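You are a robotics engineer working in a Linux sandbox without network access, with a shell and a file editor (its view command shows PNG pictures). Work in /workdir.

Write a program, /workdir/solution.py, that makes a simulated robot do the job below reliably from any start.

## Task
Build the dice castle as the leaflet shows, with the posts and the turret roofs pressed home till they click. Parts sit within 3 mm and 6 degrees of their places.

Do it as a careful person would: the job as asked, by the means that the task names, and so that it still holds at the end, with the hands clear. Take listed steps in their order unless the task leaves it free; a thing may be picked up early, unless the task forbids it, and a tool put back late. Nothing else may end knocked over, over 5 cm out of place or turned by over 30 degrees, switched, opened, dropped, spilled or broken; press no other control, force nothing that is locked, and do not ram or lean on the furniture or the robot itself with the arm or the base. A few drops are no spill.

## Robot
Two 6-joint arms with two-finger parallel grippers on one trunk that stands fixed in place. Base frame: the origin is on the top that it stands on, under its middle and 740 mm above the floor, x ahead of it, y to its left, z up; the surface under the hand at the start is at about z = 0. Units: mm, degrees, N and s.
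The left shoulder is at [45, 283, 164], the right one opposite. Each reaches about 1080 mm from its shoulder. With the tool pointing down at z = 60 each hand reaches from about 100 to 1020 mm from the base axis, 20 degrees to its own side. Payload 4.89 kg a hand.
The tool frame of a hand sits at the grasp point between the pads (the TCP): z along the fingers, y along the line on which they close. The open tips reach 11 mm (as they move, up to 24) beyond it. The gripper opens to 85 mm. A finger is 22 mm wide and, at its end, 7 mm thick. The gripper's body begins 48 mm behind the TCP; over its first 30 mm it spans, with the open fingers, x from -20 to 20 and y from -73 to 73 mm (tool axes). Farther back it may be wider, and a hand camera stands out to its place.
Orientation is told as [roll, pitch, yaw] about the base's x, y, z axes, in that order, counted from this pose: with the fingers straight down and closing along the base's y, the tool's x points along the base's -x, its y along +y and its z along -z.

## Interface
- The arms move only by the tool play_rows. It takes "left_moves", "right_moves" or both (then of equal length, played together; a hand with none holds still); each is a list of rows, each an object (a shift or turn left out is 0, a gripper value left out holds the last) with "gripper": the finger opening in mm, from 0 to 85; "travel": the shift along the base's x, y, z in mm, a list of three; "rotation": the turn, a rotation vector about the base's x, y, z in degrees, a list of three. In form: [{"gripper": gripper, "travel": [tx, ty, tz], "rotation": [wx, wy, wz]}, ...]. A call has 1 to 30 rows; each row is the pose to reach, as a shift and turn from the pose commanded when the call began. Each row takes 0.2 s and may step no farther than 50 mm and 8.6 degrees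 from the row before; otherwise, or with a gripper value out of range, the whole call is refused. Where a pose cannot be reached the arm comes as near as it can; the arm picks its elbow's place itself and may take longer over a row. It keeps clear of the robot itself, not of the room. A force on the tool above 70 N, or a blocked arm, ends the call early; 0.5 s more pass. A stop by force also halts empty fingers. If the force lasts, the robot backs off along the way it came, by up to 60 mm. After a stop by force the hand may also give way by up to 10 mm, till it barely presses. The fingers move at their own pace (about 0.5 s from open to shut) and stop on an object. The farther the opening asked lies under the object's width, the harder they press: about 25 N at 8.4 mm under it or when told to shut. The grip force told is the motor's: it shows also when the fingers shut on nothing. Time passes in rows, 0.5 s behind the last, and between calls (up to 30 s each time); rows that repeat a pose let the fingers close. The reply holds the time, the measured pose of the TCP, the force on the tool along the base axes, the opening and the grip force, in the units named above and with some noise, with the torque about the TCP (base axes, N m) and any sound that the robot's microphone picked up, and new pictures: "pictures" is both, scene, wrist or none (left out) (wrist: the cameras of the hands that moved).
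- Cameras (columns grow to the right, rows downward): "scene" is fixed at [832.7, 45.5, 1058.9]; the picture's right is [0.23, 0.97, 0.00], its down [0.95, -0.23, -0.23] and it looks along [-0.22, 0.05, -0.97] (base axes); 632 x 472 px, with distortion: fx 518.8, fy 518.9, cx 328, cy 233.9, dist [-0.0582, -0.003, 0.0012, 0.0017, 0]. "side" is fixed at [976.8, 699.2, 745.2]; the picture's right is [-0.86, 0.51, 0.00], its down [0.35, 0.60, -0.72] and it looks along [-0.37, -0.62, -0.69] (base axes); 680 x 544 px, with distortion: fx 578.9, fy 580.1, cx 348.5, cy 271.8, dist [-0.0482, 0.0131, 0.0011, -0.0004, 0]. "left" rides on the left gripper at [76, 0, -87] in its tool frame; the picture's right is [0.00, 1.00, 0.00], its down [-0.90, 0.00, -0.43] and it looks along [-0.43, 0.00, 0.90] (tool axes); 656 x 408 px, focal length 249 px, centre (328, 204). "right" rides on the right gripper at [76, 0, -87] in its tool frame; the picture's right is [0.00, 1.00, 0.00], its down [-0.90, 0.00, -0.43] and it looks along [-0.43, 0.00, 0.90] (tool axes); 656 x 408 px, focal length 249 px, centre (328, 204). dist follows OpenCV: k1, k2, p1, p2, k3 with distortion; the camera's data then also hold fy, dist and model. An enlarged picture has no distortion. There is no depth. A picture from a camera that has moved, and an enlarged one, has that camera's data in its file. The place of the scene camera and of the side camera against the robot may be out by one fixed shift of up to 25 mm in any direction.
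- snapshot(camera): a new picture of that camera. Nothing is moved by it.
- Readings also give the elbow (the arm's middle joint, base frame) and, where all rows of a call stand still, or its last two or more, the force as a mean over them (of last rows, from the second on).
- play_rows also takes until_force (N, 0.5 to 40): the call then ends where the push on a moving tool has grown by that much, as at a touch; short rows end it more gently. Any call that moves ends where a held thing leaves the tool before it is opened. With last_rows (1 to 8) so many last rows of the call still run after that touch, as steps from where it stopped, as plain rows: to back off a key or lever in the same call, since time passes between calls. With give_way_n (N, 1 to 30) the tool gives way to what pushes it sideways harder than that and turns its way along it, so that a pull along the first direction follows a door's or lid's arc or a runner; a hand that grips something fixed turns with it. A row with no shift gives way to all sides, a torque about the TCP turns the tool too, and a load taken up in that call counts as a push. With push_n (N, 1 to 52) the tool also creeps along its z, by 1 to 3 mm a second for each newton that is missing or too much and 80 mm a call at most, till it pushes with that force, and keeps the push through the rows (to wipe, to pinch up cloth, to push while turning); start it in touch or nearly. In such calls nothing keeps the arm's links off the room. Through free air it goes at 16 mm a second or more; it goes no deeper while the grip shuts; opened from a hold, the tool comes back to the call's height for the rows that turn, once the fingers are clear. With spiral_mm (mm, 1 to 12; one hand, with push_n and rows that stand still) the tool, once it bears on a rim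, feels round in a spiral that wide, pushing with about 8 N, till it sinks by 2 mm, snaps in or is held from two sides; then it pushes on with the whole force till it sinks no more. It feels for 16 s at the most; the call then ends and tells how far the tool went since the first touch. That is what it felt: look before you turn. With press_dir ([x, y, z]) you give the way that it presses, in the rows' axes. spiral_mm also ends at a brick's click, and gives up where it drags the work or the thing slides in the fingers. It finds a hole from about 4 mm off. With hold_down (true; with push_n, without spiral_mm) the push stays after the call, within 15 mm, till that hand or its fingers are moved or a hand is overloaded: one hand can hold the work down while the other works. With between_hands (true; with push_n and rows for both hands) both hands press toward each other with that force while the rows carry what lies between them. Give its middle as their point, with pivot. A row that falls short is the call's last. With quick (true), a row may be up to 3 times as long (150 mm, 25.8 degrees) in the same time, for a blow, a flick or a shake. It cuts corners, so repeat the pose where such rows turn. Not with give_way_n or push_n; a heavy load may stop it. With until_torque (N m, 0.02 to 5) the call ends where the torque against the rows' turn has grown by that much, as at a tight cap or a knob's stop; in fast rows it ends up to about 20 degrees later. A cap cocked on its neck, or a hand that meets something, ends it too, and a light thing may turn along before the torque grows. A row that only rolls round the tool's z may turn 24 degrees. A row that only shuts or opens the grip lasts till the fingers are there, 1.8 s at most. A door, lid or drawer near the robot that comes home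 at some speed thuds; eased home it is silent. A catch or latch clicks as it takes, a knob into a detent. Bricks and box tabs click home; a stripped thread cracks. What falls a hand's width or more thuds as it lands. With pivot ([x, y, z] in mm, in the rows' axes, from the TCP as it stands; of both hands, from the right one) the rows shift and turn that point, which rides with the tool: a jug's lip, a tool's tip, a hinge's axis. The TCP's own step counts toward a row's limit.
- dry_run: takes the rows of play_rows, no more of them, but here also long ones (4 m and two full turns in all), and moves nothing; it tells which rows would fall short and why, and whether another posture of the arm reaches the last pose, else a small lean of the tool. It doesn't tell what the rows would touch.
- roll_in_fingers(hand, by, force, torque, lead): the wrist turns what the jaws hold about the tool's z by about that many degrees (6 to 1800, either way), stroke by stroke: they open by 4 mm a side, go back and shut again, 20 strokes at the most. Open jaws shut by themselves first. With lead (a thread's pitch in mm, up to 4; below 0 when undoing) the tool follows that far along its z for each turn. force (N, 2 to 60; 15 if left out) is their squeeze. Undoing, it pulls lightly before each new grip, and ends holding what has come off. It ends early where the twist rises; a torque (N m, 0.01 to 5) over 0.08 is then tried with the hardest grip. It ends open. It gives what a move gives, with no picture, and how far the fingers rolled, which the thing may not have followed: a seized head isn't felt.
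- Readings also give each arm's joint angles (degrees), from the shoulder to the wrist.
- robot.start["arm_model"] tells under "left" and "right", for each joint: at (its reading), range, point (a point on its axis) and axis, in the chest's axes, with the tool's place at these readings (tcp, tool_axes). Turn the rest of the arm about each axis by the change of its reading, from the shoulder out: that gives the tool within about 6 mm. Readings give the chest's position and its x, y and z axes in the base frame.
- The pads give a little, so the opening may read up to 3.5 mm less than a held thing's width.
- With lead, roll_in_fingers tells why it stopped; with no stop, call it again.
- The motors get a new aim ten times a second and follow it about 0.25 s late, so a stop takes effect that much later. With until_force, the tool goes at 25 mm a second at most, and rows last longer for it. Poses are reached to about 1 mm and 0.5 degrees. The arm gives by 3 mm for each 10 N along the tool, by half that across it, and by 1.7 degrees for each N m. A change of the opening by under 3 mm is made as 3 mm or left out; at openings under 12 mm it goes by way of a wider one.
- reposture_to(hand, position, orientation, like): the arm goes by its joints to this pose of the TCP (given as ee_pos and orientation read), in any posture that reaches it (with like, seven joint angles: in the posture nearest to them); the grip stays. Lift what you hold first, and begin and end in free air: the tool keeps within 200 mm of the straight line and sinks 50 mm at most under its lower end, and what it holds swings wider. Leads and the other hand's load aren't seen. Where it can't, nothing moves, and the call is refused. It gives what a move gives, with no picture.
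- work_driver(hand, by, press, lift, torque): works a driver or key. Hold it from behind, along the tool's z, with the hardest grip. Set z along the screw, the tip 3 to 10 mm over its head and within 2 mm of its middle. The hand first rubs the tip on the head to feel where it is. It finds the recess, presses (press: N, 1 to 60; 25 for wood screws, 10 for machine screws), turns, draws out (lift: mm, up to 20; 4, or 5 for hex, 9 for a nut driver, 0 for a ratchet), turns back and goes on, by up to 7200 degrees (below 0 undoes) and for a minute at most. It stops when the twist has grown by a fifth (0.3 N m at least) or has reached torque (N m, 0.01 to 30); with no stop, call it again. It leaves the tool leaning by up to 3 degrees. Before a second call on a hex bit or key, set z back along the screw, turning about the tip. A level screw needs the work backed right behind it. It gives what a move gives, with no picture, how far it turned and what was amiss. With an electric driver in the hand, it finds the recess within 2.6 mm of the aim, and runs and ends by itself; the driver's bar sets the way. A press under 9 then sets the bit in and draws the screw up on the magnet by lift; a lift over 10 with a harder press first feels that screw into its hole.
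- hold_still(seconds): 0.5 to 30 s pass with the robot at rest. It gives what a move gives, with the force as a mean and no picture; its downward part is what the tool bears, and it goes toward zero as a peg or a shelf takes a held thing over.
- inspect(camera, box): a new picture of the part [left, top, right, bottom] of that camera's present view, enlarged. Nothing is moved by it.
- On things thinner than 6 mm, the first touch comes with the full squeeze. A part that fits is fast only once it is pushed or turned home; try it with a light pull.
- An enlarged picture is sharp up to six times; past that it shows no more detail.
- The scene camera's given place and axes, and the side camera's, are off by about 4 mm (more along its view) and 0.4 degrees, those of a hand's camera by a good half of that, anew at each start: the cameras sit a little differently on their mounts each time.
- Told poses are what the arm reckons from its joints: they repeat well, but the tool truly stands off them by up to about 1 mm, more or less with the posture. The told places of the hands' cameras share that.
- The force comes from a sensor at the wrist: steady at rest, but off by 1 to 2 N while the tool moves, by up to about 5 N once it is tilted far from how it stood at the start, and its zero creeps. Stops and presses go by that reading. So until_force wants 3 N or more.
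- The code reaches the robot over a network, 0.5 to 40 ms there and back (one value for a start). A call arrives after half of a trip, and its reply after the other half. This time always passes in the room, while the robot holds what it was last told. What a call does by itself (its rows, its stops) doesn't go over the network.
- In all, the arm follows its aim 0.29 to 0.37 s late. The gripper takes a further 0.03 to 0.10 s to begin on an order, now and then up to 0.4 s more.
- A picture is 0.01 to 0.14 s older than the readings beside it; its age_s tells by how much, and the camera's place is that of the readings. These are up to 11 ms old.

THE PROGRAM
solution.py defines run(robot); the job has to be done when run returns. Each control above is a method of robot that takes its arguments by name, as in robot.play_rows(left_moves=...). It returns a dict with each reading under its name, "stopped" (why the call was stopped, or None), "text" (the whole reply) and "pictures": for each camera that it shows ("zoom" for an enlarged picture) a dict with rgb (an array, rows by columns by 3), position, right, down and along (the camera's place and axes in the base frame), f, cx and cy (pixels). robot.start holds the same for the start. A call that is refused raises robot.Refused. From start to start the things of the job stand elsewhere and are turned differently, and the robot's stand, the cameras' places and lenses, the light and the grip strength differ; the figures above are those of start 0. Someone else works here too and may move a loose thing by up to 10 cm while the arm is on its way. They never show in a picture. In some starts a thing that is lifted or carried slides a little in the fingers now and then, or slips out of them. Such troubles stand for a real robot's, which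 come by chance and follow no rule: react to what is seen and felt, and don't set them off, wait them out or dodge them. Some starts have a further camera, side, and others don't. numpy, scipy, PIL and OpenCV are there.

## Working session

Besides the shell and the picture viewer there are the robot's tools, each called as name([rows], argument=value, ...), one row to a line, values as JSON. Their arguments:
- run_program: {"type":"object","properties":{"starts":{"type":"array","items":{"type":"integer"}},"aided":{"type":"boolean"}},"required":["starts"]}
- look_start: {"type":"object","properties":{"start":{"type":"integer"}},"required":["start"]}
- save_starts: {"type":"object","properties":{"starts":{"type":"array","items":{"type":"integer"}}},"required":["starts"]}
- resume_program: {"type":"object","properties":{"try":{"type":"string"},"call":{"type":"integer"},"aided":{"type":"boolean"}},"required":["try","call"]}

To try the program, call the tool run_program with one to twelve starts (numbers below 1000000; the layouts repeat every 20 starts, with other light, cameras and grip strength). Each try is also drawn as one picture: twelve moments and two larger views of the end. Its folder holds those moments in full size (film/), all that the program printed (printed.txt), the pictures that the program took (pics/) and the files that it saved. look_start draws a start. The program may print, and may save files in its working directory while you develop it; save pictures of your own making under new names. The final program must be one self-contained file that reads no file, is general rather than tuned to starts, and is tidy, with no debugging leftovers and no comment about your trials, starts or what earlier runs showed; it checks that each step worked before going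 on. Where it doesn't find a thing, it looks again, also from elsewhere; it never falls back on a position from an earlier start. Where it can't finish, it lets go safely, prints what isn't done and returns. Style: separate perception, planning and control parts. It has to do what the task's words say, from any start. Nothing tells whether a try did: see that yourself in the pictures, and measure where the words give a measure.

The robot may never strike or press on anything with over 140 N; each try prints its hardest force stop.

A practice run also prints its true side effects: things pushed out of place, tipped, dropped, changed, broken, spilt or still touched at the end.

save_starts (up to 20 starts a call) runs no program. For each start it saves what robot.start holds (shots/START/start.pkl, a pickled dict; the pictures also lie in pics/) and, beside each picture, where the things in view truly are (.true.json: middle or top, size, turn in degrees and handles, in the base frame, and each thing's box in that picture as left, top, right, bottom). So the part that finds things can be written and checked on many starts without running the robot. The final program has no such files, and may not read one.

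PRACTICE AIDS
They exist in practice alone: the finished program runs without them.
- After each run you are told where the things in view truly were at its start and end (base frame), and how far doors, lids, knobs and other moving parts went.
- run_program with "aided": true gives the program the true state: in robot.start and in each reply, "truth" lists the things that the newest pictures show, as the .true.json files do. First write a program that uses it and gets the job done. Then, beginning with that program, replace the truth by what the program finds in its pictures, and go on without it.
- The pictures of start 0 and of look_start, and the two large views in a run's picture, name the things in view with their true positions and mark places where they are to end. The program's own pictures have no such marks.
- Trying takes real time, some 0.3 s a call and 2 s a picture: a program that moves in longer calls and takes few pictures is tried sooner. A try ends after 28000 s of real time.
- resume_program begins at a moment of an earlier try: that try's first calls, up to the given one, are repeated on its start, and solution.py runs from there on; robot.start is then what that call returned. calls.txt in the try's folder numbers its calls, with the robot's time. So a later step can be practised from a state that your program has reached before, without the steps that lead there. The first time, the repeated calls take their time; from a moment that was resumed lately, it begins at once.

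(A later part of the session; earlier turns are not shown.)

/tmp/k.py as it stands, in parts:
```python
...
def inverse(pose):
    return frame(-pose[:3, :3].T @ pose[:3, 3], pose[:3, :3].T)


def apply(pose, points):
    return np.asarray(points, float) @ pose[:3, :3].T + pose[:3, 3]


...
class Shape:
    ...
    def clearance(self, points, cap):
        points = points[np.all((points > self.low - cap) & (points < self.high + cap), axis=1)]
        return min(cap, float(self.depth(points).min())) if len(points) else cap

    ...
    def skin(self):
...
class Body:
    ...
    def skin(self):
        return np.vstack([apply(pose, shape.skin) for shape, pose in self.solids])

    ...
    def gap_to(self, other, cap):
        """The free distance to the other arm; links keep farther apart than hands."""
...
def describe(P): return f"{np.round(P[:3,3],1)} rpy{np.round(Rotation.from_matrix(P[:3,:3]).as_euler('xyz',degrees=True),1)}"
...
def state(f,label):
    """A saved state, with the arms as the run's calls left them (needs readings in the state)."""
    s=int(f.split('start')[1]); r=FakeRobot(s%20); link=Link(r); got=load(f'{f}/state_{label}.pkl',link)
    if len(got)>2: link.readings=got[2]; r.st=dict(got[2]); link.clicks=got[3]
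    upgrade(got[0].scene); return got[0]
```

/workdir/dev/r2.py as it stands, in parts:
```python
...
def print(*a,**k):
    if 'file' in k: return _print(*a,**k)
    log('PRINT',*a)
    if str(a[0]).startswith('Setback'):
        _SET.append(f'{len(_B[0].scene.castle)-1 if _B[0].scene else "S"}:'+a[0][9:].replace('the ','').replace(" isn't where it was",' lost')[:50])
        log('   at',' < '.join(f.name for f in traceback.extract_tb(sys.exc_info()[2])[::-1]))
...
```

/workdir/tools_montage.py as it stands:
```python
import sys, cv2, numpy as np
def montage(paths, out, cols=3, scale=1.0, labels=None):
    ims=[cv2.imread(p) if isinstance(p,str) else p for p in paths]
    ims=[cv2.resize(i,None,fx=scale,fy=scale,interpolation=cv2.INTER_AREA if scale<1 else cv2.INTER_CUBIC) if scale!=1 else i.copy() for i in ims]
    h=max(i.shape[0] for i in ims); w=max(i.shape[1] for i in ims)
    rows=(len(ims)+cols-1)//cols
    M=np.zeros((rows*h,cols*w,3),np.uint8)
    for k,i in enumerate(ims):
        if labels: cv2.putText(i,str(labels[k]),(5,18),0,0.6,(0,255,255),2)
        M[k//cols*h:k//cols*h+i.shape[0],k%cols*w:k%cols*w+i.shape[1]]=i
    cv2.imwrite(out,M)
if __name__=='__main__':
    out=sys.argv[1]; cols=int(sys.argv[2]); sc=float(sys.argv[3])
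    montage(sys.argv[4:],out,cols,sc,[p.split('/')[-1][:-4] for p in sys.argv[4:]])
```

```bash
cd /workdir; grep -E "STEP|heard|plan " runs/022_start22/log.txt | sed -E 's/\{.*\} pos/pos/; s/truth-model.*turn None//; s/ w[0-9.]+ / /' | cut -c8-150
```

```text
 STEP 0 ramp
   plan ramp [ 661.7 -237.     6.7] rpy[   0.    -0.1 -170.4]  0.8 r0w50>r0
   plan ramp [ 606.2 -299.4    6.5] rpy[   0.3   -0.5 -161.7]  0.8 r1w50>r0
 STEP 1 post
   plan post [ 500.2 -159.6   16. ] rpy[ 0.  -0.  -0.1]  0.0 l0w16>l0
   #93 t241.0 l pos[546.6, -0.9, 132.8] F[-1.2, 1.2, 19.3] heard: snap 
 STEP 2 post
   plan post [ 499.9 -289.8   16. ] rpy[ 0.  -0.  -0.2]  0.0 r0w16>r0
   #119 t289.3 r pos[546.8, 70.9, 132.2] F[0.9, 0.1, 17.9] heard: snap 
 STEP 3 post
   plan post [500.1 -95.1  16. ] rpy[ 0.  -0.  -0.7]  0.0 l0w16>l0
   #144 t335.7 l pos[618.6, -0.9, 132.4] F[-1.1, 1.4, 18.3] heard: snap 
 STEP 4 post
   plan post [ 499.8 -225.    16. ] rpy[-0.   0.  -2.9]  0.0 l0w16>l0
   #174 t389.3 l pos[617.9, 71.2, 132.1] F[-0.6, 0.1, 19.0] heard: snap 
 STEP 5 plain wall
   plan plain wall [499.5 275.2   6. ] rpy[-0.  -0.  -0.3]  0.0 r0w3>r0
   #194 t432.0 r pos[547.4, 34.8, 123.5] F[-0.1, -0.2, 1.2] heard: pop / stopped in row 30 (right hand): TOUCH 
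   #201 t442.6 r pos[619.2, 70.6, 163.5] F[0.1, 0.0, 0.8] heard: pop / stopped in row 12 (right hand): TOUCH 
   #204 t446.4 r pos[618.9, 71.0, 163.4] F[-0.5, -0.5, 19.4] heard: snap 
   #237 t494.4 r pos[546.5, -0.3, 163.2] F[-2.3, -0.7, 15.3] heard: snap 
 STEP 6 gate wall
   plan gate wall [499.3 175.5   6. ] rpy[ 0.   0.  -0.3]  0.0 r0w3>r0
 STEP 7 window wall
   plan window wall [529.9 359.8   6. ] rpy[ 0.  0. 90.]  0.0 l0w3>l0
   #272 t568.7 l pos[583.9, -0.4, 135.9] F[-0.1, 0.4, 0.3] heard: pop / stopped in row 30 (left hand): TOUCH 
   #317 t635.3 l pos[547.1, -1.0, 163.3] F[0.8, 0.2, 13.6] heard: snap 
 STEP 8 window wall
   plan window wall [530.  419.9   6. ] rpy[ 0.  -0.  90.2]  0.0 l0w3>l0
 STEP 9 orange baffle
   plan orange baffle [573.7 360.8  22.9] rpy[  0.2 -59.    2.5]  NONE
   plan orange baffle [582.8 388.2  14.5] rpy[  1.4 -73.2  -6.8]  23.7 l44w3>>r0
 STEP 10 yellow baffle
   plan yellow baffle [615.  284.3  67.8] rpy[0.9 1.2 0.4]  0.0 l1w10>l0
 STEP 11 ring
   plan ring [587.  -92.9   6.4] rpy[ 0.2  0.2 -2.7]  0.1 r0w9>r0
 STEP 12 roof
   plan roof [ 730.1 -285.     6.1] rpy[-0.2 -0.1 -4.9]  0.2 r0w25>r0
   #450 t933.6 r pos[548.2, 0.3, 177.0] F[-1.4, -1.3, 19.4] heard: snap 
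   #452 t936.1 r pos[547.7, -0.0, 177.0] F[0.7, 0.0, 4.3] heard: pop 
   #463 t952.3 r pos[547.0, -0.4, 206.6] F[-0.3, -0.6, 21.1] heard: snap 
 STEP 13 roof
   plan roof [486.4 -43.9  21.3] rpy[169.4  64.6  71.5]  3.6 l55w25>l60
   #490 t1017.5 l pos[535.4, 88.2, 171.7] F[-1.5, -1.4, 3.4] heard: pop 
   #491 t1018.7 l pos[535.5, 88.6, 170.4] F[-1.5, -1.1, 10.6] heard: snap 
   #492 t1019.9 l pos[535.1, 88.8, 169.9] F[0.4, -2.1, 16.6] heard: pop, pop 
   #508 t1044.5 r pos[547.0, 70.7, 206.5] F[0.0, -0.8, 14.5] heard: snap 
   #510 t1047.0 r pos[546.7, 70.0, 206.3] F[0.6, 1.4, 26.3] heard: pop 
   #511 t1048.2 r pos[546.4, 70.2, 206.3] F[0.4, -0.3, 31.2] heard: snap 
   #513 t1050.3 r pos[547.3, 70.5, 225.2] F[-0.1, -0.7, 0.2] heard: pop 
   #518 t1058.1 r pos[546.4, 70.8, 206.5] F[0.4, -0.9, 14.5] heard: snap 
   #525 t1066.4 r pos[545.9, 70.7, 225.6] F[0.1, -1.0, 0.1] heard: pop 
   #530 t1074.3 r pos[547.0, 70.8, 206.3] F[0.1, -0.5, 14.5] heard: snap 
   #536 t1081.3 r pos[547.9, 72.6, 225.7] F[-0.1, -0.7, -0.1] heard: pop 
   #542 t1090.3 r pos[547.1, 72.0, 206.4] F[-0.3, -0.7, 20.4] heard: snap 
   #546 t1094.9 r pos[546.7, 71.8, 225.5] F[0.0, -0.6, 0.3] heard: pop 
   #551 t1102.9 r pos[546.3, 71.2, 206.4] F[0.4, -0.5, 14.7] heard: snap 
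   #556 t1108.7 r pos[545.5, 71.9, 225.3] F[-0.1, -0.3, 0.2] heard: pop 
   #562 t1117.8 r pos[546.5, 71.2, 206.3] F[-0.5, -0.6, 20.4] heard: snap 
   #568 t1124.8 r pos[545.7, 70.8, 225.5] F[-0.1, -0.5, 0.2] heard: pop 
   #573 t1132.8 r pos[546.3, 71.6, 206.5] F[-0.1, -0.4, 14.3] heard: snap 
   #578 t1138.6 r pos[546.8, 71.6, 225.8] F[0.1, -0.1, 0.7] heard: pop 
   #583 t1146.5 r pos[547.1, 71.1, 206.6] F[0.4, -0.6, 14.6] heard: snap 
   #589 t1153.5 r pos[547.8, 72.7, 225.4] F[-0.2, -0.3, 0.0] heard: pop 
   #594 t1161.4 r pos[546.9, 71.5, 206.6] F[0.1, -0.6, 14.2] heard: snap 
   #602 t1170.9 r pos[547.2, 73.0, 225.0] F[-0.3, -0.7, 0.3] heard: pop 
   #607 t1178.8 r pos[546.4, 71.4, 206.3] F[0.4, -0.4, 14.5] heard: snap 
   #612 t1184.6 r pos[546.4, 72.6, 225.8] F[-0.4, -0.4, 0.2] heard: pop 
   #618 t1193.8 r pos[547.0, 72.3, 206.4] F[-0.7, -1.0, 20.2] heard: snap 
   #622 t1198.4 r pos[547.2, 72.3, 225.1] F[-0.2, 0.1, 0.2] heard: pop 
   #627 t1206.4 r pos[546.4, 71.2, 206.5] F[-0.2, -0.4, 14.8] heard: snap 
   #633 t1213.4 r pos[547.1, 72.8, 225.8] F[-0.1, -0.3, 0.3] heard: pop 
   #638 t1221.2 r pos[546.9, 71.1, 206.5] F[0.4, -0.4, 14.9] heard: snap 
   #645 t1229.6 r pos[548.4, 71.5, 225.4] F[-0.2, -0.3, 0.1] heard: pop 
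   #650 t1237.6 r pos[547.4, 70.8, 206.7] F[0.3, -0.3, 14.6] heard: snap 
   #652 t1240.1 r pos[547.3, 71.1, 206.4] F[-0.9, -1.4, 28.7] heard: pop 
   #653 t1241.3 r pos[547.2, 70.4, 206.2] F[0.0, 0.6, 29.4] heard: snap 
   #657 t1245.9 r pos[548.1, 72.5, 225.3] F[0.0, -0.3, 0.5] heard: pop 
   #662 t1253.8 r pos[546.7, 70.9, 206.3] F[0.3, -0.5, 15.2] heard: snap 
   #673 t1268.8 r pos[546.7, -0.7, 206.4] F[-1.1, -1.0, 21.2] heard: snap 
   #683 t1283.0 r pos[618.7, 70.9, 180.7] F[-1.0, -0.9, 19.8] heard: snap 
 STEP 14 roof
   plan roof [747.2 -45.2  21.6] rpy[153.6  61.5  30.7]  3.6 r40w25>r75
   #711 t1352.7 r pos[630.6, -14.7, 166.5] F[2.1, -0.1, 8.9] heard: pop 
   #712 t1354.0 r pos[630.8, -14.3, 165.2] F[0.6, 0.2, 18.0] heard: snap, snap 
 STEP 15 roof
   plan roof [ 729.7 -165.8   21.7] rpy[168.5  64.   -3.7]  5.2 r40w25_r47
   plan roof [ 672.5 -158.9    6.1] rpy[0.1 0.5 7.9]  0.2 r1w25>r0
   #758 t1473.2 r pos[618.4, 71.1, 178.3] F[0.0, 0.3, 1.8] heard: pop / stopped in row 11 (right hand): TOUCH 
   #761 t1476.9 r pos[618.5, 71.2, 177.1] F[-1.2, -0.5, 18.2] heard: snap, snap 
 STEP 16 banner
   plan banner [730.  184.7  18. ] rpy[-0.  -0.   0.8]  0.4 r15w5>r15
 STEP 17 banner
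   plan banner [729.9 284.8  18. ] rpy[ 0.  -0.  -0.6]  3.0 r30w5>r30
```

```bash
cd /workdir; sed -n '505,508p' runs/022_start27/calls.txt | cut -c1-300; cat > /tmp/p2.py <<'E'
exec(open('/tmp/k.py').read())
for lab in('14','14a1'):
    B=state('runs/022_start27',lab); L,R=(B.crew.arms[s].body for s in('left','right'))
    d=cdist(L.centres,R.centres)-L.radii[:,None]-R.radii; i,j=np.unravel_index(d.argmin(),d.shape)
    print(lab,'L',describe(L.tool),'R',describe(R.tool),'links',d.min(),i,j,'gap',L.gap_to(R,100),R.gap_to(L,100))
    for a,b in((L,R),(R,L)):
        d=cdist(a.skin,b.centres)-b.radii; i,j=np.unravel_index(d.argmin(),d.shape); print('  hand-link',d.min(),apply(inverse(a.tool),a.skin[i]),j,'tips',a.solids[0][0].clearance(apply(inverse(a.tool),b.skin),200))
E
python3 /tmp/p2.py; grep -h "would meet\|out of reach" runs/*/log.txt | cut -c1-250 | head
```

```text
505 999.7 s inspect
506 1004.7 s play_rows
507 1010.8 s play_rows
508 1015.7 s play_rows
14 L [588.6 112.8 292. ] rpy[-161.3   29.5   51. ] R [496.1 169.3 179. ] rpy[174.3  73.9 129.6] links 56.80629235144792 9 31 gap 26.806292351447922 26.806292351447922
  hand-link 94.99971110364152 [-20.         -55.         -23.78321924] 28 tips 76.36880496320114
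  hand-link 116.63929946351908 [ -20.5         -35.50704156 -300.        ] 8 tips 90.60424857450676
14a1 L [588.6 112.7 292. ] rpy[-161.3   29.5   51. ] R [497.9 134.5 222.6] rpy[163.8  61.4 106.4] links 48.03544950477371 11 31 gap 18.03544950477371 18.03544950477371
  hand-link 56.77094754751707 [-20. -74. -48.] 28 tips 42.85766642571082
  hand-link 89.7215993086389 [ -41.    0. -300.] 19 tips 42.54220604590478
[  914]   #506 t1004.7 r {} pos[497.9, 134.5, 222.6] F[-1.8, -5.2, 2.7] w38.9 right hand out of reach, approached as far as the arm can: row 5 (row 5: the arm would meet the other arm; short by 10.0 mm and 4.0 degrees) 
```

```bash
cd /workdir; wc -l src/*.py; ls dev runs | head -80; cat dev/mk.sh dev/r2.py dev/lg.sh dev/build.sh
```

```text
    84 src/a_geometry.py
   122 src/b_shapes.py
   169 src/c_kit.py
   293 src/d_fit.py
   313 src/e_find.py
   288 src/f_plan.py
   254 src/g_choose.py
   200 src/h_control.py
   140 src/i_job.py
   149 src/j_survey.py
   159 src/k_fetch.py
   168 src/l_fit.py
   106 src/m_build.py
  2445 total
dev:
build.sh
data.py
dbg.py
dbg2.py
e1.py
e2.py
e3.py
e4.py
ed.py
hooks.py
kin.py
kitp.py
leaflets.pkl
lg.sh
lib0.py
lib1.py
mk.sh
r1.py
r2.py
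r3.py
r4.py
r5.py
r6.py
r7.py
r8.py
r9.py
rect.py
resume.txt
shapefit.py
trace.py
upto.txt

runs:
002_start10
003_start10
004_start10
005_start10
006_start10
007_start0
007_start14
007_start18
007_start2
007_start3
007_start8
008_start0
008_start11
008_start13
008_start5
009_start16
009_start19
009_start2
009_start31
009_start4
009_start6
009_start7
009_start9
010_start5
010_start7
011_start5
012_start3
012_start5
012_start7
012_start8
013_start8
014_start8
015_start8
016_start8
017_start8
018_start8
019_start8
020_start0
020_start2
021_start0
022_start22
022_start23
022_start26
022_start27
cd /workdir; cat src/*.py dev/hooks.py "$@" > solution.py; python3 -m py_compile solution.py && rm -rf __pycache__

_print=print
_SET=[]
_B=[None]
def print(*a,**k):
    if 'file' in k: return _print(*a,**k)
    log('PRINT',*a)
    if str(a[0]).startswith('Setback'):
        _SET.append(f'{len(_B[0].scene.castle)-1 if _B[0].scene else "S"}:'+a[0][9:].replace('the ','').replace(" isn't where it was",' lost')[:50])
        log('   at',' < '.join(f.name for f in traceback.extract_tb(sys.exc_info()[2])[::-1]))
_omount=Builder.mount
def _mount(self,attempt,step):
    if attempt: save_state(self,f'{len(self.scene.castle)-1}a{attempt}')
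    _omount(self,attempt,step)
Builder.mount=_mount
_oplan=Fetcher.plan
def _plan(self,thing,step):
    p=_oplan(self,thing,step)
    lean=lambda r: f"{r.side[0]}{angle_between((r.pose@r.hold.tool)[:3,2],-Z):.0f}"
    log('  plan',thing.kind.name,describe(thing.pose),truth_near(thing),f"{p.cost:.1f} {lean(p.take)}w{p.take.hold.width}{'>>' if p.give else '_' if p.stopover is not None else '>'}{lean(p.leave)}" if p else 'NONE')
    return p
Fetcher.plan=_plan
_ocol=Surveyor._collect
def _collect(self,search,wanted,standing=False):
    found=_ocol(self,search,wanted,standing)
    if not standing:
        log('  search',[k.name for k in wanted],len(search.views),'views ->',[(describe(t.pose),truth_near(t)) for t in found])
        if _SET:
            _PIC[0]+=1; dump((search.views,search.corner,search.far_corner,search.cell,search.known,search.mat,wanted,_TRUTH[0]),f'search{_PIC[0]:03d}.pkl'); log('   saved search',_PIC[0])
    return found
Surveyor._collect=_collect
def run(robot):
    B,resumed=builder_for(robot); _B[0]=B
    try:
        if not resumed:
            B.persist(lambda attempt: B.surveyor.first_survey()); save_state(B,0)
        for step in B.steps_left:
            n=len(B.scene.castle)-1
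            if n>=int(open('/workdir/dev/upto.txt').read()): return _print('stopped at',n,_SET)
            log('STEP',n,step.kind.name)
            B.persist(B.mount,step); B.persist(B.secure)
            log('  ',truth_near(B.scene.castle[-1]),'clicks',B.crew.link.clicks)
            save_state(B,n+1)
        B.persist(B.clear_hands)
        _print('BUILT clicks',B.crew.link.clicks,_SET)
    except Setback:
        B.give_up(); _print('GAVE UP',_SET)
    except Exception:
        log(traceback.format_exc()); _print('CRASH',traceback.format_exc()[-300:],_SET)
# usage: lg.sh run from to
sed -n "/$2/,/${3:-ZZZZ}/p" /workdir/runs/$1*/log.txt | grep -v ' own ' | grep -v castle_views | sed -E "s/'press_dir': \[0, 0, -1\]//; s/until_force/uf/; s/ sd\[.*//; s/stopped in row ([0-9]+) \([a-z]+ hand\)/row\1/" | cut -c1-${W:-190}
cd /workdir; (cat src/*.py; sed "s#open('log.txt','a')#sys.stdout#" dev/hooks.py; cat dev/data.py dev/dbg2.py) > /tmp/k.py
```

```bash
cd /workdir; cat src/h_control.py src/l_fit.py src/m_build.py
```

```text
# ======================================================================================
# Control: one arm with its gripper and camera
# ======================================================================================

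class Setback(Exception):
    """Something did not go as planned; the job looks again and retries."""


class NoWay(Setback):
    """An arm can't get to where it is wanted."""


class Lost(Setback):
    """A thing isn't where it was last seen."""

    def __init__(self, thing):
        super().__init__(f"the {thing.kind.name} isn't where it was")
        self.thing = thing


def camera_pose(picture):
    axes = np.column_stack([picture["right"], picture["down"], picture["along"]])
    return frame(picture["position"], Rotation.from_matrix(axes).as_matrix())


def fixed_view(picture, screens):
    """The view of a camera that stands in the room, freed of its distortion."""
    lens = np.array([[picture["f"], 0, picture["cx"] - 0.5], [0, picture["f"], picture["cy"] - 0.5], [0, 0, 1]])
    rgb = cv2.undistort(picture["rgb"], lens, np.array(picture.get("dist", np.zeros(5)), float))
    return View({**picture, "rgb": rgb}, camera_pose(picture), mat_colour([picture]), screens)


def eased(rows):
    """Shares of the way, row by row, that start and end gently; rows is the count needed at full speed."""
    count = int(np.ceil(rows)) + 2
    speeds = np.minimum(np.minimum(np.arange(count) + 1, count - np.arange(count)) / 2.5, 1)
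    return np.cumsum(speeds) / speeds.sum()


class Link:
    """The calls to the robot, and its latest readings."""

    def __init__(self, robot):
        self.robot, self.readings = robot, robot.start
        self.clicks = 0         # how many parts have been heard to snap home and not to pop out again

    def call(self, name, **arguments):
        try:
            reply = getattr(self.robot, name)(**arguments)
        except self.robot.Refused as refusal:
            raise Setback(f"the robot refused a call: {refusal}") from refusal
        if "left_ee_pos" in reply:
            self.readings = reply
        for line in reply.get("text", "").splitlines():
            if line.startswith("heard:"):
                self.clicks += line.count("snap") + line.count("click") - line.count("pop")
        return reply


class Arm:
    """Rows are reckoned from the measured pose, so each move also takes up the error that the last one left."""

    ROW_MM, ROW_DEGREES = 44, 7.6
    PRESS_NEWTONS = 30
    SPLAY = 0.125       # how far the hand gives outward for each millimetre that it gives upward

    def __init__(self, link, side):
        self.link, self.side, start = link, side, link.readings
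        self.kinematics = Kinematics(start["arm_model"][side], np.array(start["chest position"]))
        picture = start["pictures"][side]
        self.mount = inverse(self.pose) @ camera_pose(picture)
        self.lens = View(picture, np.eye(4), None)
        self.mat_colour = mat_colour([picture])
        self.load = None        # the Thing in the fingers, posed in the tool's frame
        self.tare = np.zeros(3)     # the force that was read in free air before the latest touch

    def reading(self, name):
        return self.link.readings[f"{self.side}_{name}"]

    @property
    def pose(self):
        axes = Rotation.from_euler("xyz", self.reading("orientation"), degrees=True).as_matrix()
        return frame(self.reading("ee_pos"), axes) @ HAND_DOWN

    @property
    def body(self):
        angles = self.kinematics.joints(self.pose)
        angles = np.delete(self.reading("joint angles"), 2) if angles is None else angles
        return Body(self.kinematics, angles, float(np.clip(self.reading("width"), 0, 85)), self.load)

    def play(self, poses, opening=None, **options):
        origin = self.pose
        rows = [{"travel": (pose[:3, 3] - origin[:3, 3]).tolist(), "rotation": turn_between(origin, pose).tolist()}
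                for pose in poses]
        if opening is not None:
            rows[0]["gripper"] = float(opening)
        reply = self.link.call("play_rows", **{f"{self.side}_moves": rows}, **options)
        self.check_load()
        if reply["stopped"] and not options:
            raise Setback(f"the {self.side} arm was stopped: {reply['stopped']}")
        return reply

    @property
    def carried(self):
        """The thing in the fingers, posed in the base frame."""
        return Thing(self.load.kind, self.pose @ self.load.pose)

    def check_load(self):
        if self.load and self.reading("width") < 1:
            dropped, self.load = self.carried, None
            raise Lost(dropped)

    def _rows(self, path):
        """Eased rows along a path, which gives a pose for each share of the way."""
        shares = np.linspace(0, 1, 25)
        poses = [path(share) for share in shares]
        steps = [max(mm / self.ROW_MM, degrees / self.ROW_DEGREES) + 1e-6
                 for mm, degrees in map(gap_between, poses, poses[1:])]
        progress = np.concatenate([[0], np.cumsum(steps)])
        legs = int(progress[-1] // 18) + 1
        return [[path(np.interp((leg + share) / legs * progress[-1], progress, shares))
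                 for share in eased(progress[-1] / legs)] for leg in range(legs)]

    def follow(self, corners, opening=None):
        """Moves through the corners of a route."""
        rows = []
        for start, end in zip(corners, corners[1:]):
            if np.abs(end - start).max() > 0.05:
                angles = self.kinematics.leg(start, end)
                for leg in self._rows(lambda share: self.kinematics.chain(angles(share))[0]):
                    if rows and (len(rows) + len(leg) > 29 or max(gap_between(self.pose, p)[1] for p in leg) > 170):
                        self.play(rows, opening)
                        rows = []
                    rows += leg
        self.play(rows or [self.pose], opening)

    def line(self, goal, opening=None):
        start = self.pose
        for leg in self._rows(lambda share: blend(start, goal, share)):
            self.play(leg, opening)

    def feel(self, start, goal, newtons, first=0, last=10):
        """Follows a line till something pushes back, creeping along its first and last millimetres."""
        length, self.tare = gap_between(start, goal)[0], np.array(self.reading("wrist_force"))
        first, last = min(first, length / 2), min(last, length / 2)
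        marks = np.unique(np.concatenate([
            np.linspace(0, first, int(first / 1.3) + 1), np.linspace(first, length - last, int(length / 40) + 2),
            np.linspace(length - last, length, int(last / 1.3) + 1)]))
        return self.play([blend(start, goal, mark / length) for mark in marks], until_force=newtons)

    def nudge(self, travel, rows=3):
        """Shifts the commanded pose; against something firm that changes the force rather than the place."""
        self.link.call("play_rows", **{f"{self.side}_moves": [{"travel": travel.tolist()}] * rows})

    def press(self, clicks, depth):
        """From a touch, presses down till so many clicks stand, or in full; returns how far the arm then gives.

        A push from the side levers the posts out of their catches, so each step also steers away from any.
        """
        start, ordered, calm = self.pose[:3, 3], np.zeros(3), 0
        down = -Z - self.SPLAY * unit((start - self.body.centres[0]) * (1, 1, 0))
        for _ in range(14):
            force = self.reading("wrist_force") - self.tare
            sideways, missing = np.hypot(*force[:2]), self.PRESS_NEWTONS - force[2]
            is_home = self.link.clicks >= clicks or start[2] - self.pose[2, 3] > depth
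            calm += sideways < 0.8 and missing < 3
            if calm == 2 or (is_home and sideways < 1.2):
                break
            step = np.clip(0.2 * force, -0.6, 0.6) * (1, 1, 0) + np.clip(0.45 * missing, 0, 3.5 * (not is_home)) * down
            self.nudge(step)
            ordered += step
        return self.pose[:3, 3] - start - ordered

    def grip(self, opening):
        self.play([self.pose] * 2, opening)
        return self.reading("width")

    def let_go(self):
        """Opens the fingers and draws back along them."""
        self.load = None
        self.grip(min(self.reading("width") + 14, 85))
        self.back_off()

    def back_off(self):
        self.line(self.pose @ shift(z=-HOVER))

    def look(self, points, screens):
        """An enlarged picture that holds these points, as far as they are in the camera's view."""
        tool, lens = self.pose, self.lens
        pixels = np.clip(lens.project(apply(inverse(tool @ self.mount), points)), 0, lens.size)
        low, high = pixels.min(axis=0), pixels.max(axis=0)
        size = lens.size * np.clip(np.max((high - low + 12) / lens.size), 1 / 6, 1)
        corner = np.clip((low + high - size) / 2, 0, lens.size - size)
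        box = [int(value) for value in (*corner, *np.minimum(np.ceil(corner + size), lens.size))]
        picture = self.link.call("inspect", camera=self.side, box=box)["pictures"]["zoom"]
        view = View(picture, tool @ self.mount, self.mat_colour, self.body.screens(own_camera=True)[:1] + screens)
        view.side, view.tool = self.side, tool
        return view


# ======================================================================================
# The job: fitting a part to the castle
# ======================================================================================

STANDOFF = 3                                    # how far over its first contact a part is held for aiming
NUDGES = [(0, 0), (0, 0), (0.8, 0), (-0.8, 0), (0, 0.8), (0, -0.8)]       # of the aim, try by try


class Fitter:
    """Lines a part up with its seat by sight, lowers it by feel, and checks that it sits."""

    def __init__(self, crew):
        self.crew = crew

    def tool_for(self, arm, step, height):
        return shift(z=height) @ self.crew.scene.seat(step) @ inverse(arm.load.pose)

    def can_fit(self, arm, step):
        """Whether the hand, as it holds the part, can bring it onto the seat."""
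        room, empty = self.crew.scene.room(), arm.body.holding(arm.body.opening)
        bodies = [empty.at(self.tool_for(arm, step, height)) for height in (0, step.travel + LIFT)]
        return all(body and room.gap(body, 2) > -1 and room.brush(body) < 45 for body in bodies)

    def bring_watcher(self, arm, step):
        """Brings the other hand's camera to see the part at its entry, across the line of sight of the arm's own."""
        scene, watcher = self.crew.scene, self.crew.other(arm)
        tool = self.tool_for(arm, step, step.travel + STANDOFF)
        skin = apply(tool @ arm.load.pose, step.kind.shape.skin)
        points = skin[skin[:, 2] < skin[:, 2].min() + 40]
        points, target = points[::len(points) // 60 + 1], points.mean(axis=0)
        sight, screens = unit((tool @ arm.mount)[:3, 3] - target), scene.things() + [(arm.body.solids[0][0], tool)]
        merit = lambda way: np.mean(~covered(points, target + 220 * way, screens)) * np.linalg.norm(np.cross(way, sight))
        ways = sorted(itertools.starmap(bearing, itertools.product(range(0, 360, 24), (32, 18, 46))), key=merit)
        beside = [arm.body.at(self.tool_for(arm, step, height)) for height in (step.travel, step.travel + LIFT, 0)]
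        beside += [arm.body.holding(arm.body.opening + 18).at(self.tool_for(arm, step, 0) @ shift(z=-HOVER))]
        found = self.crew.aim(watcher, points, ways[:-30:-1], (210, 260), list(filter(None, beside)), hidden=0.7)
        return [watcher] if found else []

    def castle_views(self, arms, step, part):
        """Views of a part at its seat or over it, each set right against the parts that guide it."""
        scene = self.crew.scene
        entry = apply(shift(z=step.travel) @ scene.seat(step), step.kind.shape.vertices)
        entry = np.array([*entry.mean(axis=0)[:2], entry[:, 2].min()])
        around = entry + np.array(list(itertools.product((-42, 42), (-42, 42), (-22, 0))))
        views = [self.crew.look(arm, np.vstack([apply(part.pose, part.shape.vertices), around])) for arm in arms]
        others = scene.loose + scene.holders + [part]
        fit = Fit(scene.castle, spread((3, 3, 1), (0.2, 0.2, 1)), views, others, most=150, pivot=entry)
        if fit.support < 0.35:
            raise Lost(scene.castle[0])
        if np.hypot(*(apply(fit.motion, entry) - entry)[:2]) > 2.5:
            scene.move_castle(fit.pose)
            raise Setback("the castle has shifted")
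        guides = [thing for thing in scene.castle if thing.kind is step.guide]
        others += [thing for thing in scene.castle if thing not in guides]
        for view in views:
            view.camera = inverse(fit.motion) @ view.camera
            own = Fit(guides, spread(1, 0.25), [view], others, (0.6, 0.2, 0), pivot=entry)
            view.camera = inverse(own.motion) @ view.camera
        return views

    def sight_load(self, arm, watchers, step):
        """Sees how the part in hand stands to the castle; returns by how much that differs from what was thought."""
        part = arm.carried
        views = self.castle_views([arm] + watchers, step, part)
        for scale in (1, 3):
            fit = Fit([part], scale * spread((2.5, 1.5, 2.5), (1.2, 3, 1.2), arm.pose), views,
                      self.crew.scene.things(), pivot=arm.pose[:3, 3])
            if fit.support > 0.45:
                arm.load.pose = inverse(arm.pose) @ fit.pose
                return np.linalg.norm(part.shape.vertices @ (fit.pose - part.pose)[:3, :3].T
                                      + (fit.pose - part.pose)[:3, 3], axis=1).max()
        raise Setback(f"the {step.kind.name} isn't seen in the fingers")

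    def line_up(self, arm, watchers, step):
        """Brings the part to just over its entry, till the cameras show it there."""
        for _ in range(4):
            arm.line(self.tool_for(arm, step, step.travel + STANDOFF))
            if self.sight_load(arm, watchers, step) < 1.5:
                break

    def lower(self, arm, step, nudge):
        """Lowers the part by feel; tells whether it went in, as far as it goes without pressing."""
        top, bottom = (shift(*nudge) @ self.tool_for(arm, step, height) for height in (step.travel + STANDOFF, -5))
        arm.feel(top, bottom, 6, first=13, last=20)
        height = arm.carried.pose[2, 3] - self.crew.scene.seat(step)[2, 3]
        return height < (step.travel - 2.5 if step.clicks else 2)

    def insert(self, arm, step):
        """Puts the part in hand on its seat and lets go; returns the arms whose cameras see it there."""
        crew = self.crew
        crew.travel(arm, self.tool_for(arm, step, step.travel + LIFT), onward=[self.tool_for(arm, step, 0)])
        watchers = self.bring_watcher(arm, step)
        self.sight_load(arm, watchers, step)
        for nudge in NUDGES:
            if not self.can_fit(arm, step):
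                raise Setback(f"the {step.kind.name} has slid too far in the fingers")
            self.line_up(arm, watchers, step)
            if self.lower(arm, step, nudge):
                break
            arm.line(self.tool_for(arm, step, step.travel + 2 * STANDOFF))
        else:
            raise Setback(f"the {step.kind.name} doesn't go in")
        if step.clicks:
            arm.nudge(0.85 * arm.press(crew.scene.clicks_due + 1, step.travel))
        arm.let_go()
        return [arm] + watchers

    def sight_part(self, step, arms):
        """The Fit of a part on its seat, from these arms' cameras as they stand, or else from new sides."""
        scene = self.crew.scene
        part = Thing(step.kind, scene.seat(step))
        seen = lambda views: Fit([part], spread((1.5, 1.5, 3), 2), views, scene.things())
        fit = seen(self.castle_views(arms, step, part)) if arms else None
        if fit is None or not sits(step, part.pose, fit):
            scene.unknown = [part]
            views = []
            try:
                for azimuth in (20, 140, 260):
                    for view in self.crew.look_round(apply(part.pose, part.shape.vertices), [azimuth], 200, 55):
                        views += self.castle_views([self.crew.arms[view.side]], step, part)
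            finally:
                scene.unknown = []
            fit = seen(views)
        return fit

    def press_corner(self, corner):
        """Presses down what stands at a corner of the tower with the tips of the shut fingers."""
        crew, base = self.crew, self.crew.scene.castle[0].pose
        points = np.vstack([apply(inverse(base) @ thing.pose, thing.shape.vertices) for thing in crew.scene.castle])
        height = points[np.hypot(*(points[:, :2] - corner).T) < 3][:, 2].max()
        top, room, options = apply(base, (*corner, height + fingertip(0))), crew.scene.room(), []
        for arm, heading in itertools.product(crew.arms.values(), range(0, 360, 30)):
            body = arm.body.holding(0).at(shift(*top + 10 * Z) @ turn(Z, heading) @ HAND_DOWN)
            if body and room.gap(body, 5) > 3:
                options.append((posture_cost(room, body) + stride(arm.body.angles, body.angles) / 700, arm, body.tool))
        if not options:
            raise NoWay("the top of the tower can't be reached")
        _, arm, above = min(options, key=lambda option: option[0])
        crew.travel(arm, shift(z=LIFT) @ above, 0, [above])
        arm.line(above)
        arm.feel(above, shift(z=-16) @ above, 3, first=8, last=8)
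        give = arm.press(crew.scene.clicks_due, 8)
        heard = crew.link.clicks
        arm.nudge(35 * unit(give + 0.1 * Z), rows=1)
        return crew.link.clicks >= heard

    def secure(self):
        """Presses the tower's corners in turn, the latest first, till every post and roof has clicked and stayed so."""
        scene, link = self.crew.scene, self.crew.link
        seats = [tuple(step.seat[:2, 3]) for step in STEPS[:len(scene.castle) - 1] if step.clicks]
        corners = collections.deque(dict.fromkeys(reversed(seats)))
        for _ in range(5 * len(corners)):
            if link.clicks >= scene.clicks_due:
                break
            if self.press_corner(corners[0]):
                corners.rotate(-1)


def sits(step, seat, fit):
    """Whether a fit shows the part on its seat; one that clicks home may yet have to be pressed."""
    kind = step.kind
    miss = apply(fit.pose, kind.shape.centre) - apply(seat, kind.shape.centre)
    miss[2] -= np.clip(miss[2], 0, step.clicks * (step.travel - 4))
    turned = gap_between(nearest_twin(kind, fit.pose, seat), seat)[1]
    leans = angle_between(fit.pose[:3, 2], Z)
    return fit.support > 0.4 and np.linalg.norm(miss) < 2.4 and (leans if kind.is_round else turned) < 5.5


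# ======================================================================================
# The job: step by step, with a new look and a new try after each setback
# ======================================================================================

class Builder:
    ATTEMPTS = 12

    def __init__(self, robot):
        self.crew = Crew(Link(robot))
        self.surveyor, self.fitter = Surveyor(self.crew), Fitter(self.crew)
        self.fetcher = Fetcher(self.crew, self.surveyor)
        self.at_seat = False    # whether the present part may be on its seat already
        self.eyes = []          # the arms whose cameras then see it

    @property
    def scene(self):
        return self.crew.scene

    @property
    def steps_left(self):
        return STEPS[len(self.scene.castle) - 1:] if self.scene and self.scene.castle else STEPS

    def persist(self, task, *arguments):
        """Runs a task, which is told the number of the attempt, till it goes through."""
        for attempt in range(self.ATTEMPTS):
            try:
                return task(attempt, *arguments)
            except Setback as setback:
                print(f"Setback: {setback}")
                self.eyes = []
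                if isinstance(setback, Lost):
                    self.scene.lose(setback.thing)
        raise Setback("too many setbacks")

    def mount(self, attempt, step):
        arm = self.crew.carrier()
        if arm and (attempt % 3 == 0 or not self.fitter.can_fit(arm, step)):
            self.fetcher.put_aside(arm)
        self.find_lost(step)
        if not self.at_seat:
            arm = self.crew.carrier() or self.fetcher.fetch(step)
            self.eyes, self.at_seat = self.fitter.insert(arm, step), True
        self.confirm(step)

    def find_lost(self, step=None):
        """Finds what is missing; a step's part that dropped right over its seat may well have slid home."""
        while self.scene.lost:
            thing = self.scene.lost.pop()
            over = (thing.pose - self.scene.seat(step))[:3, 3] if step and thing.kind is step.kind else -Z
            if np.hypot(*over[:2]) < 4 and over[2] > 0.01:
                self.at_seat = True
            else:
                self.surveyor.find_again(thing)

    def confirm(self, step):
        """Makes sure that the part sits, and then counts it to the castle."""
        scene = self.scene
        part = Thing(step.kind, scene.seat(step))
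        fit = self.fitter.sight_part(step, self.eyes)
        self.at_seat = False
        if sits(step, part.pose, fit):
            scene.castle.append(part)
        elif fit.support > 0.55:
            scene.loose.append(Thing(step.kind, fit.pose))
            scene.loose[-1].examined = True
            raise Setback(f"the {step.kind.name} doesn't sit right")
        else:
            raise Lost(part)

    def secure(self, attempt):
        self.find_lost()
        self.fitter.secure()

    def clear_hands(self, attempt):
        if arm := self.crew.carrier():
            self.fetcher.put_aside(arm)
        for arm in sorted(self.crew.arms.values(), key=lambda arm: arm.pose[2, 3], reverse=attempt % 2 == 0):
            self.crew.park(arm)

    def build(self):
        self.persist(lambda attempt: self.surveyor.first_survey())
        for step in self.steps_left:
            self.persist(self.mount, step)
            self.persist(self.secure)
        self.persist(self.clear_hands)

    def give_up(self):
        print("Not done:", ", ".join(step.kind.name for step in self.steps_left) or "the last check")
        if self.scene:
            try:
                self.persist(self.clear_hands)
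            except Setback:
                print("The hands could not be cleared.")


def run(robot):
    builder = Builder(robot)
    try:
        builder.build()
    except Setback:
        builder.give_up()
    else:
        missing = builder.scene.clicks_due - builder.crew.link.clicks
        print(f"Not done: {missing} of the posts and roofs did not click." if missing > 0 else "The castle is built.")
```

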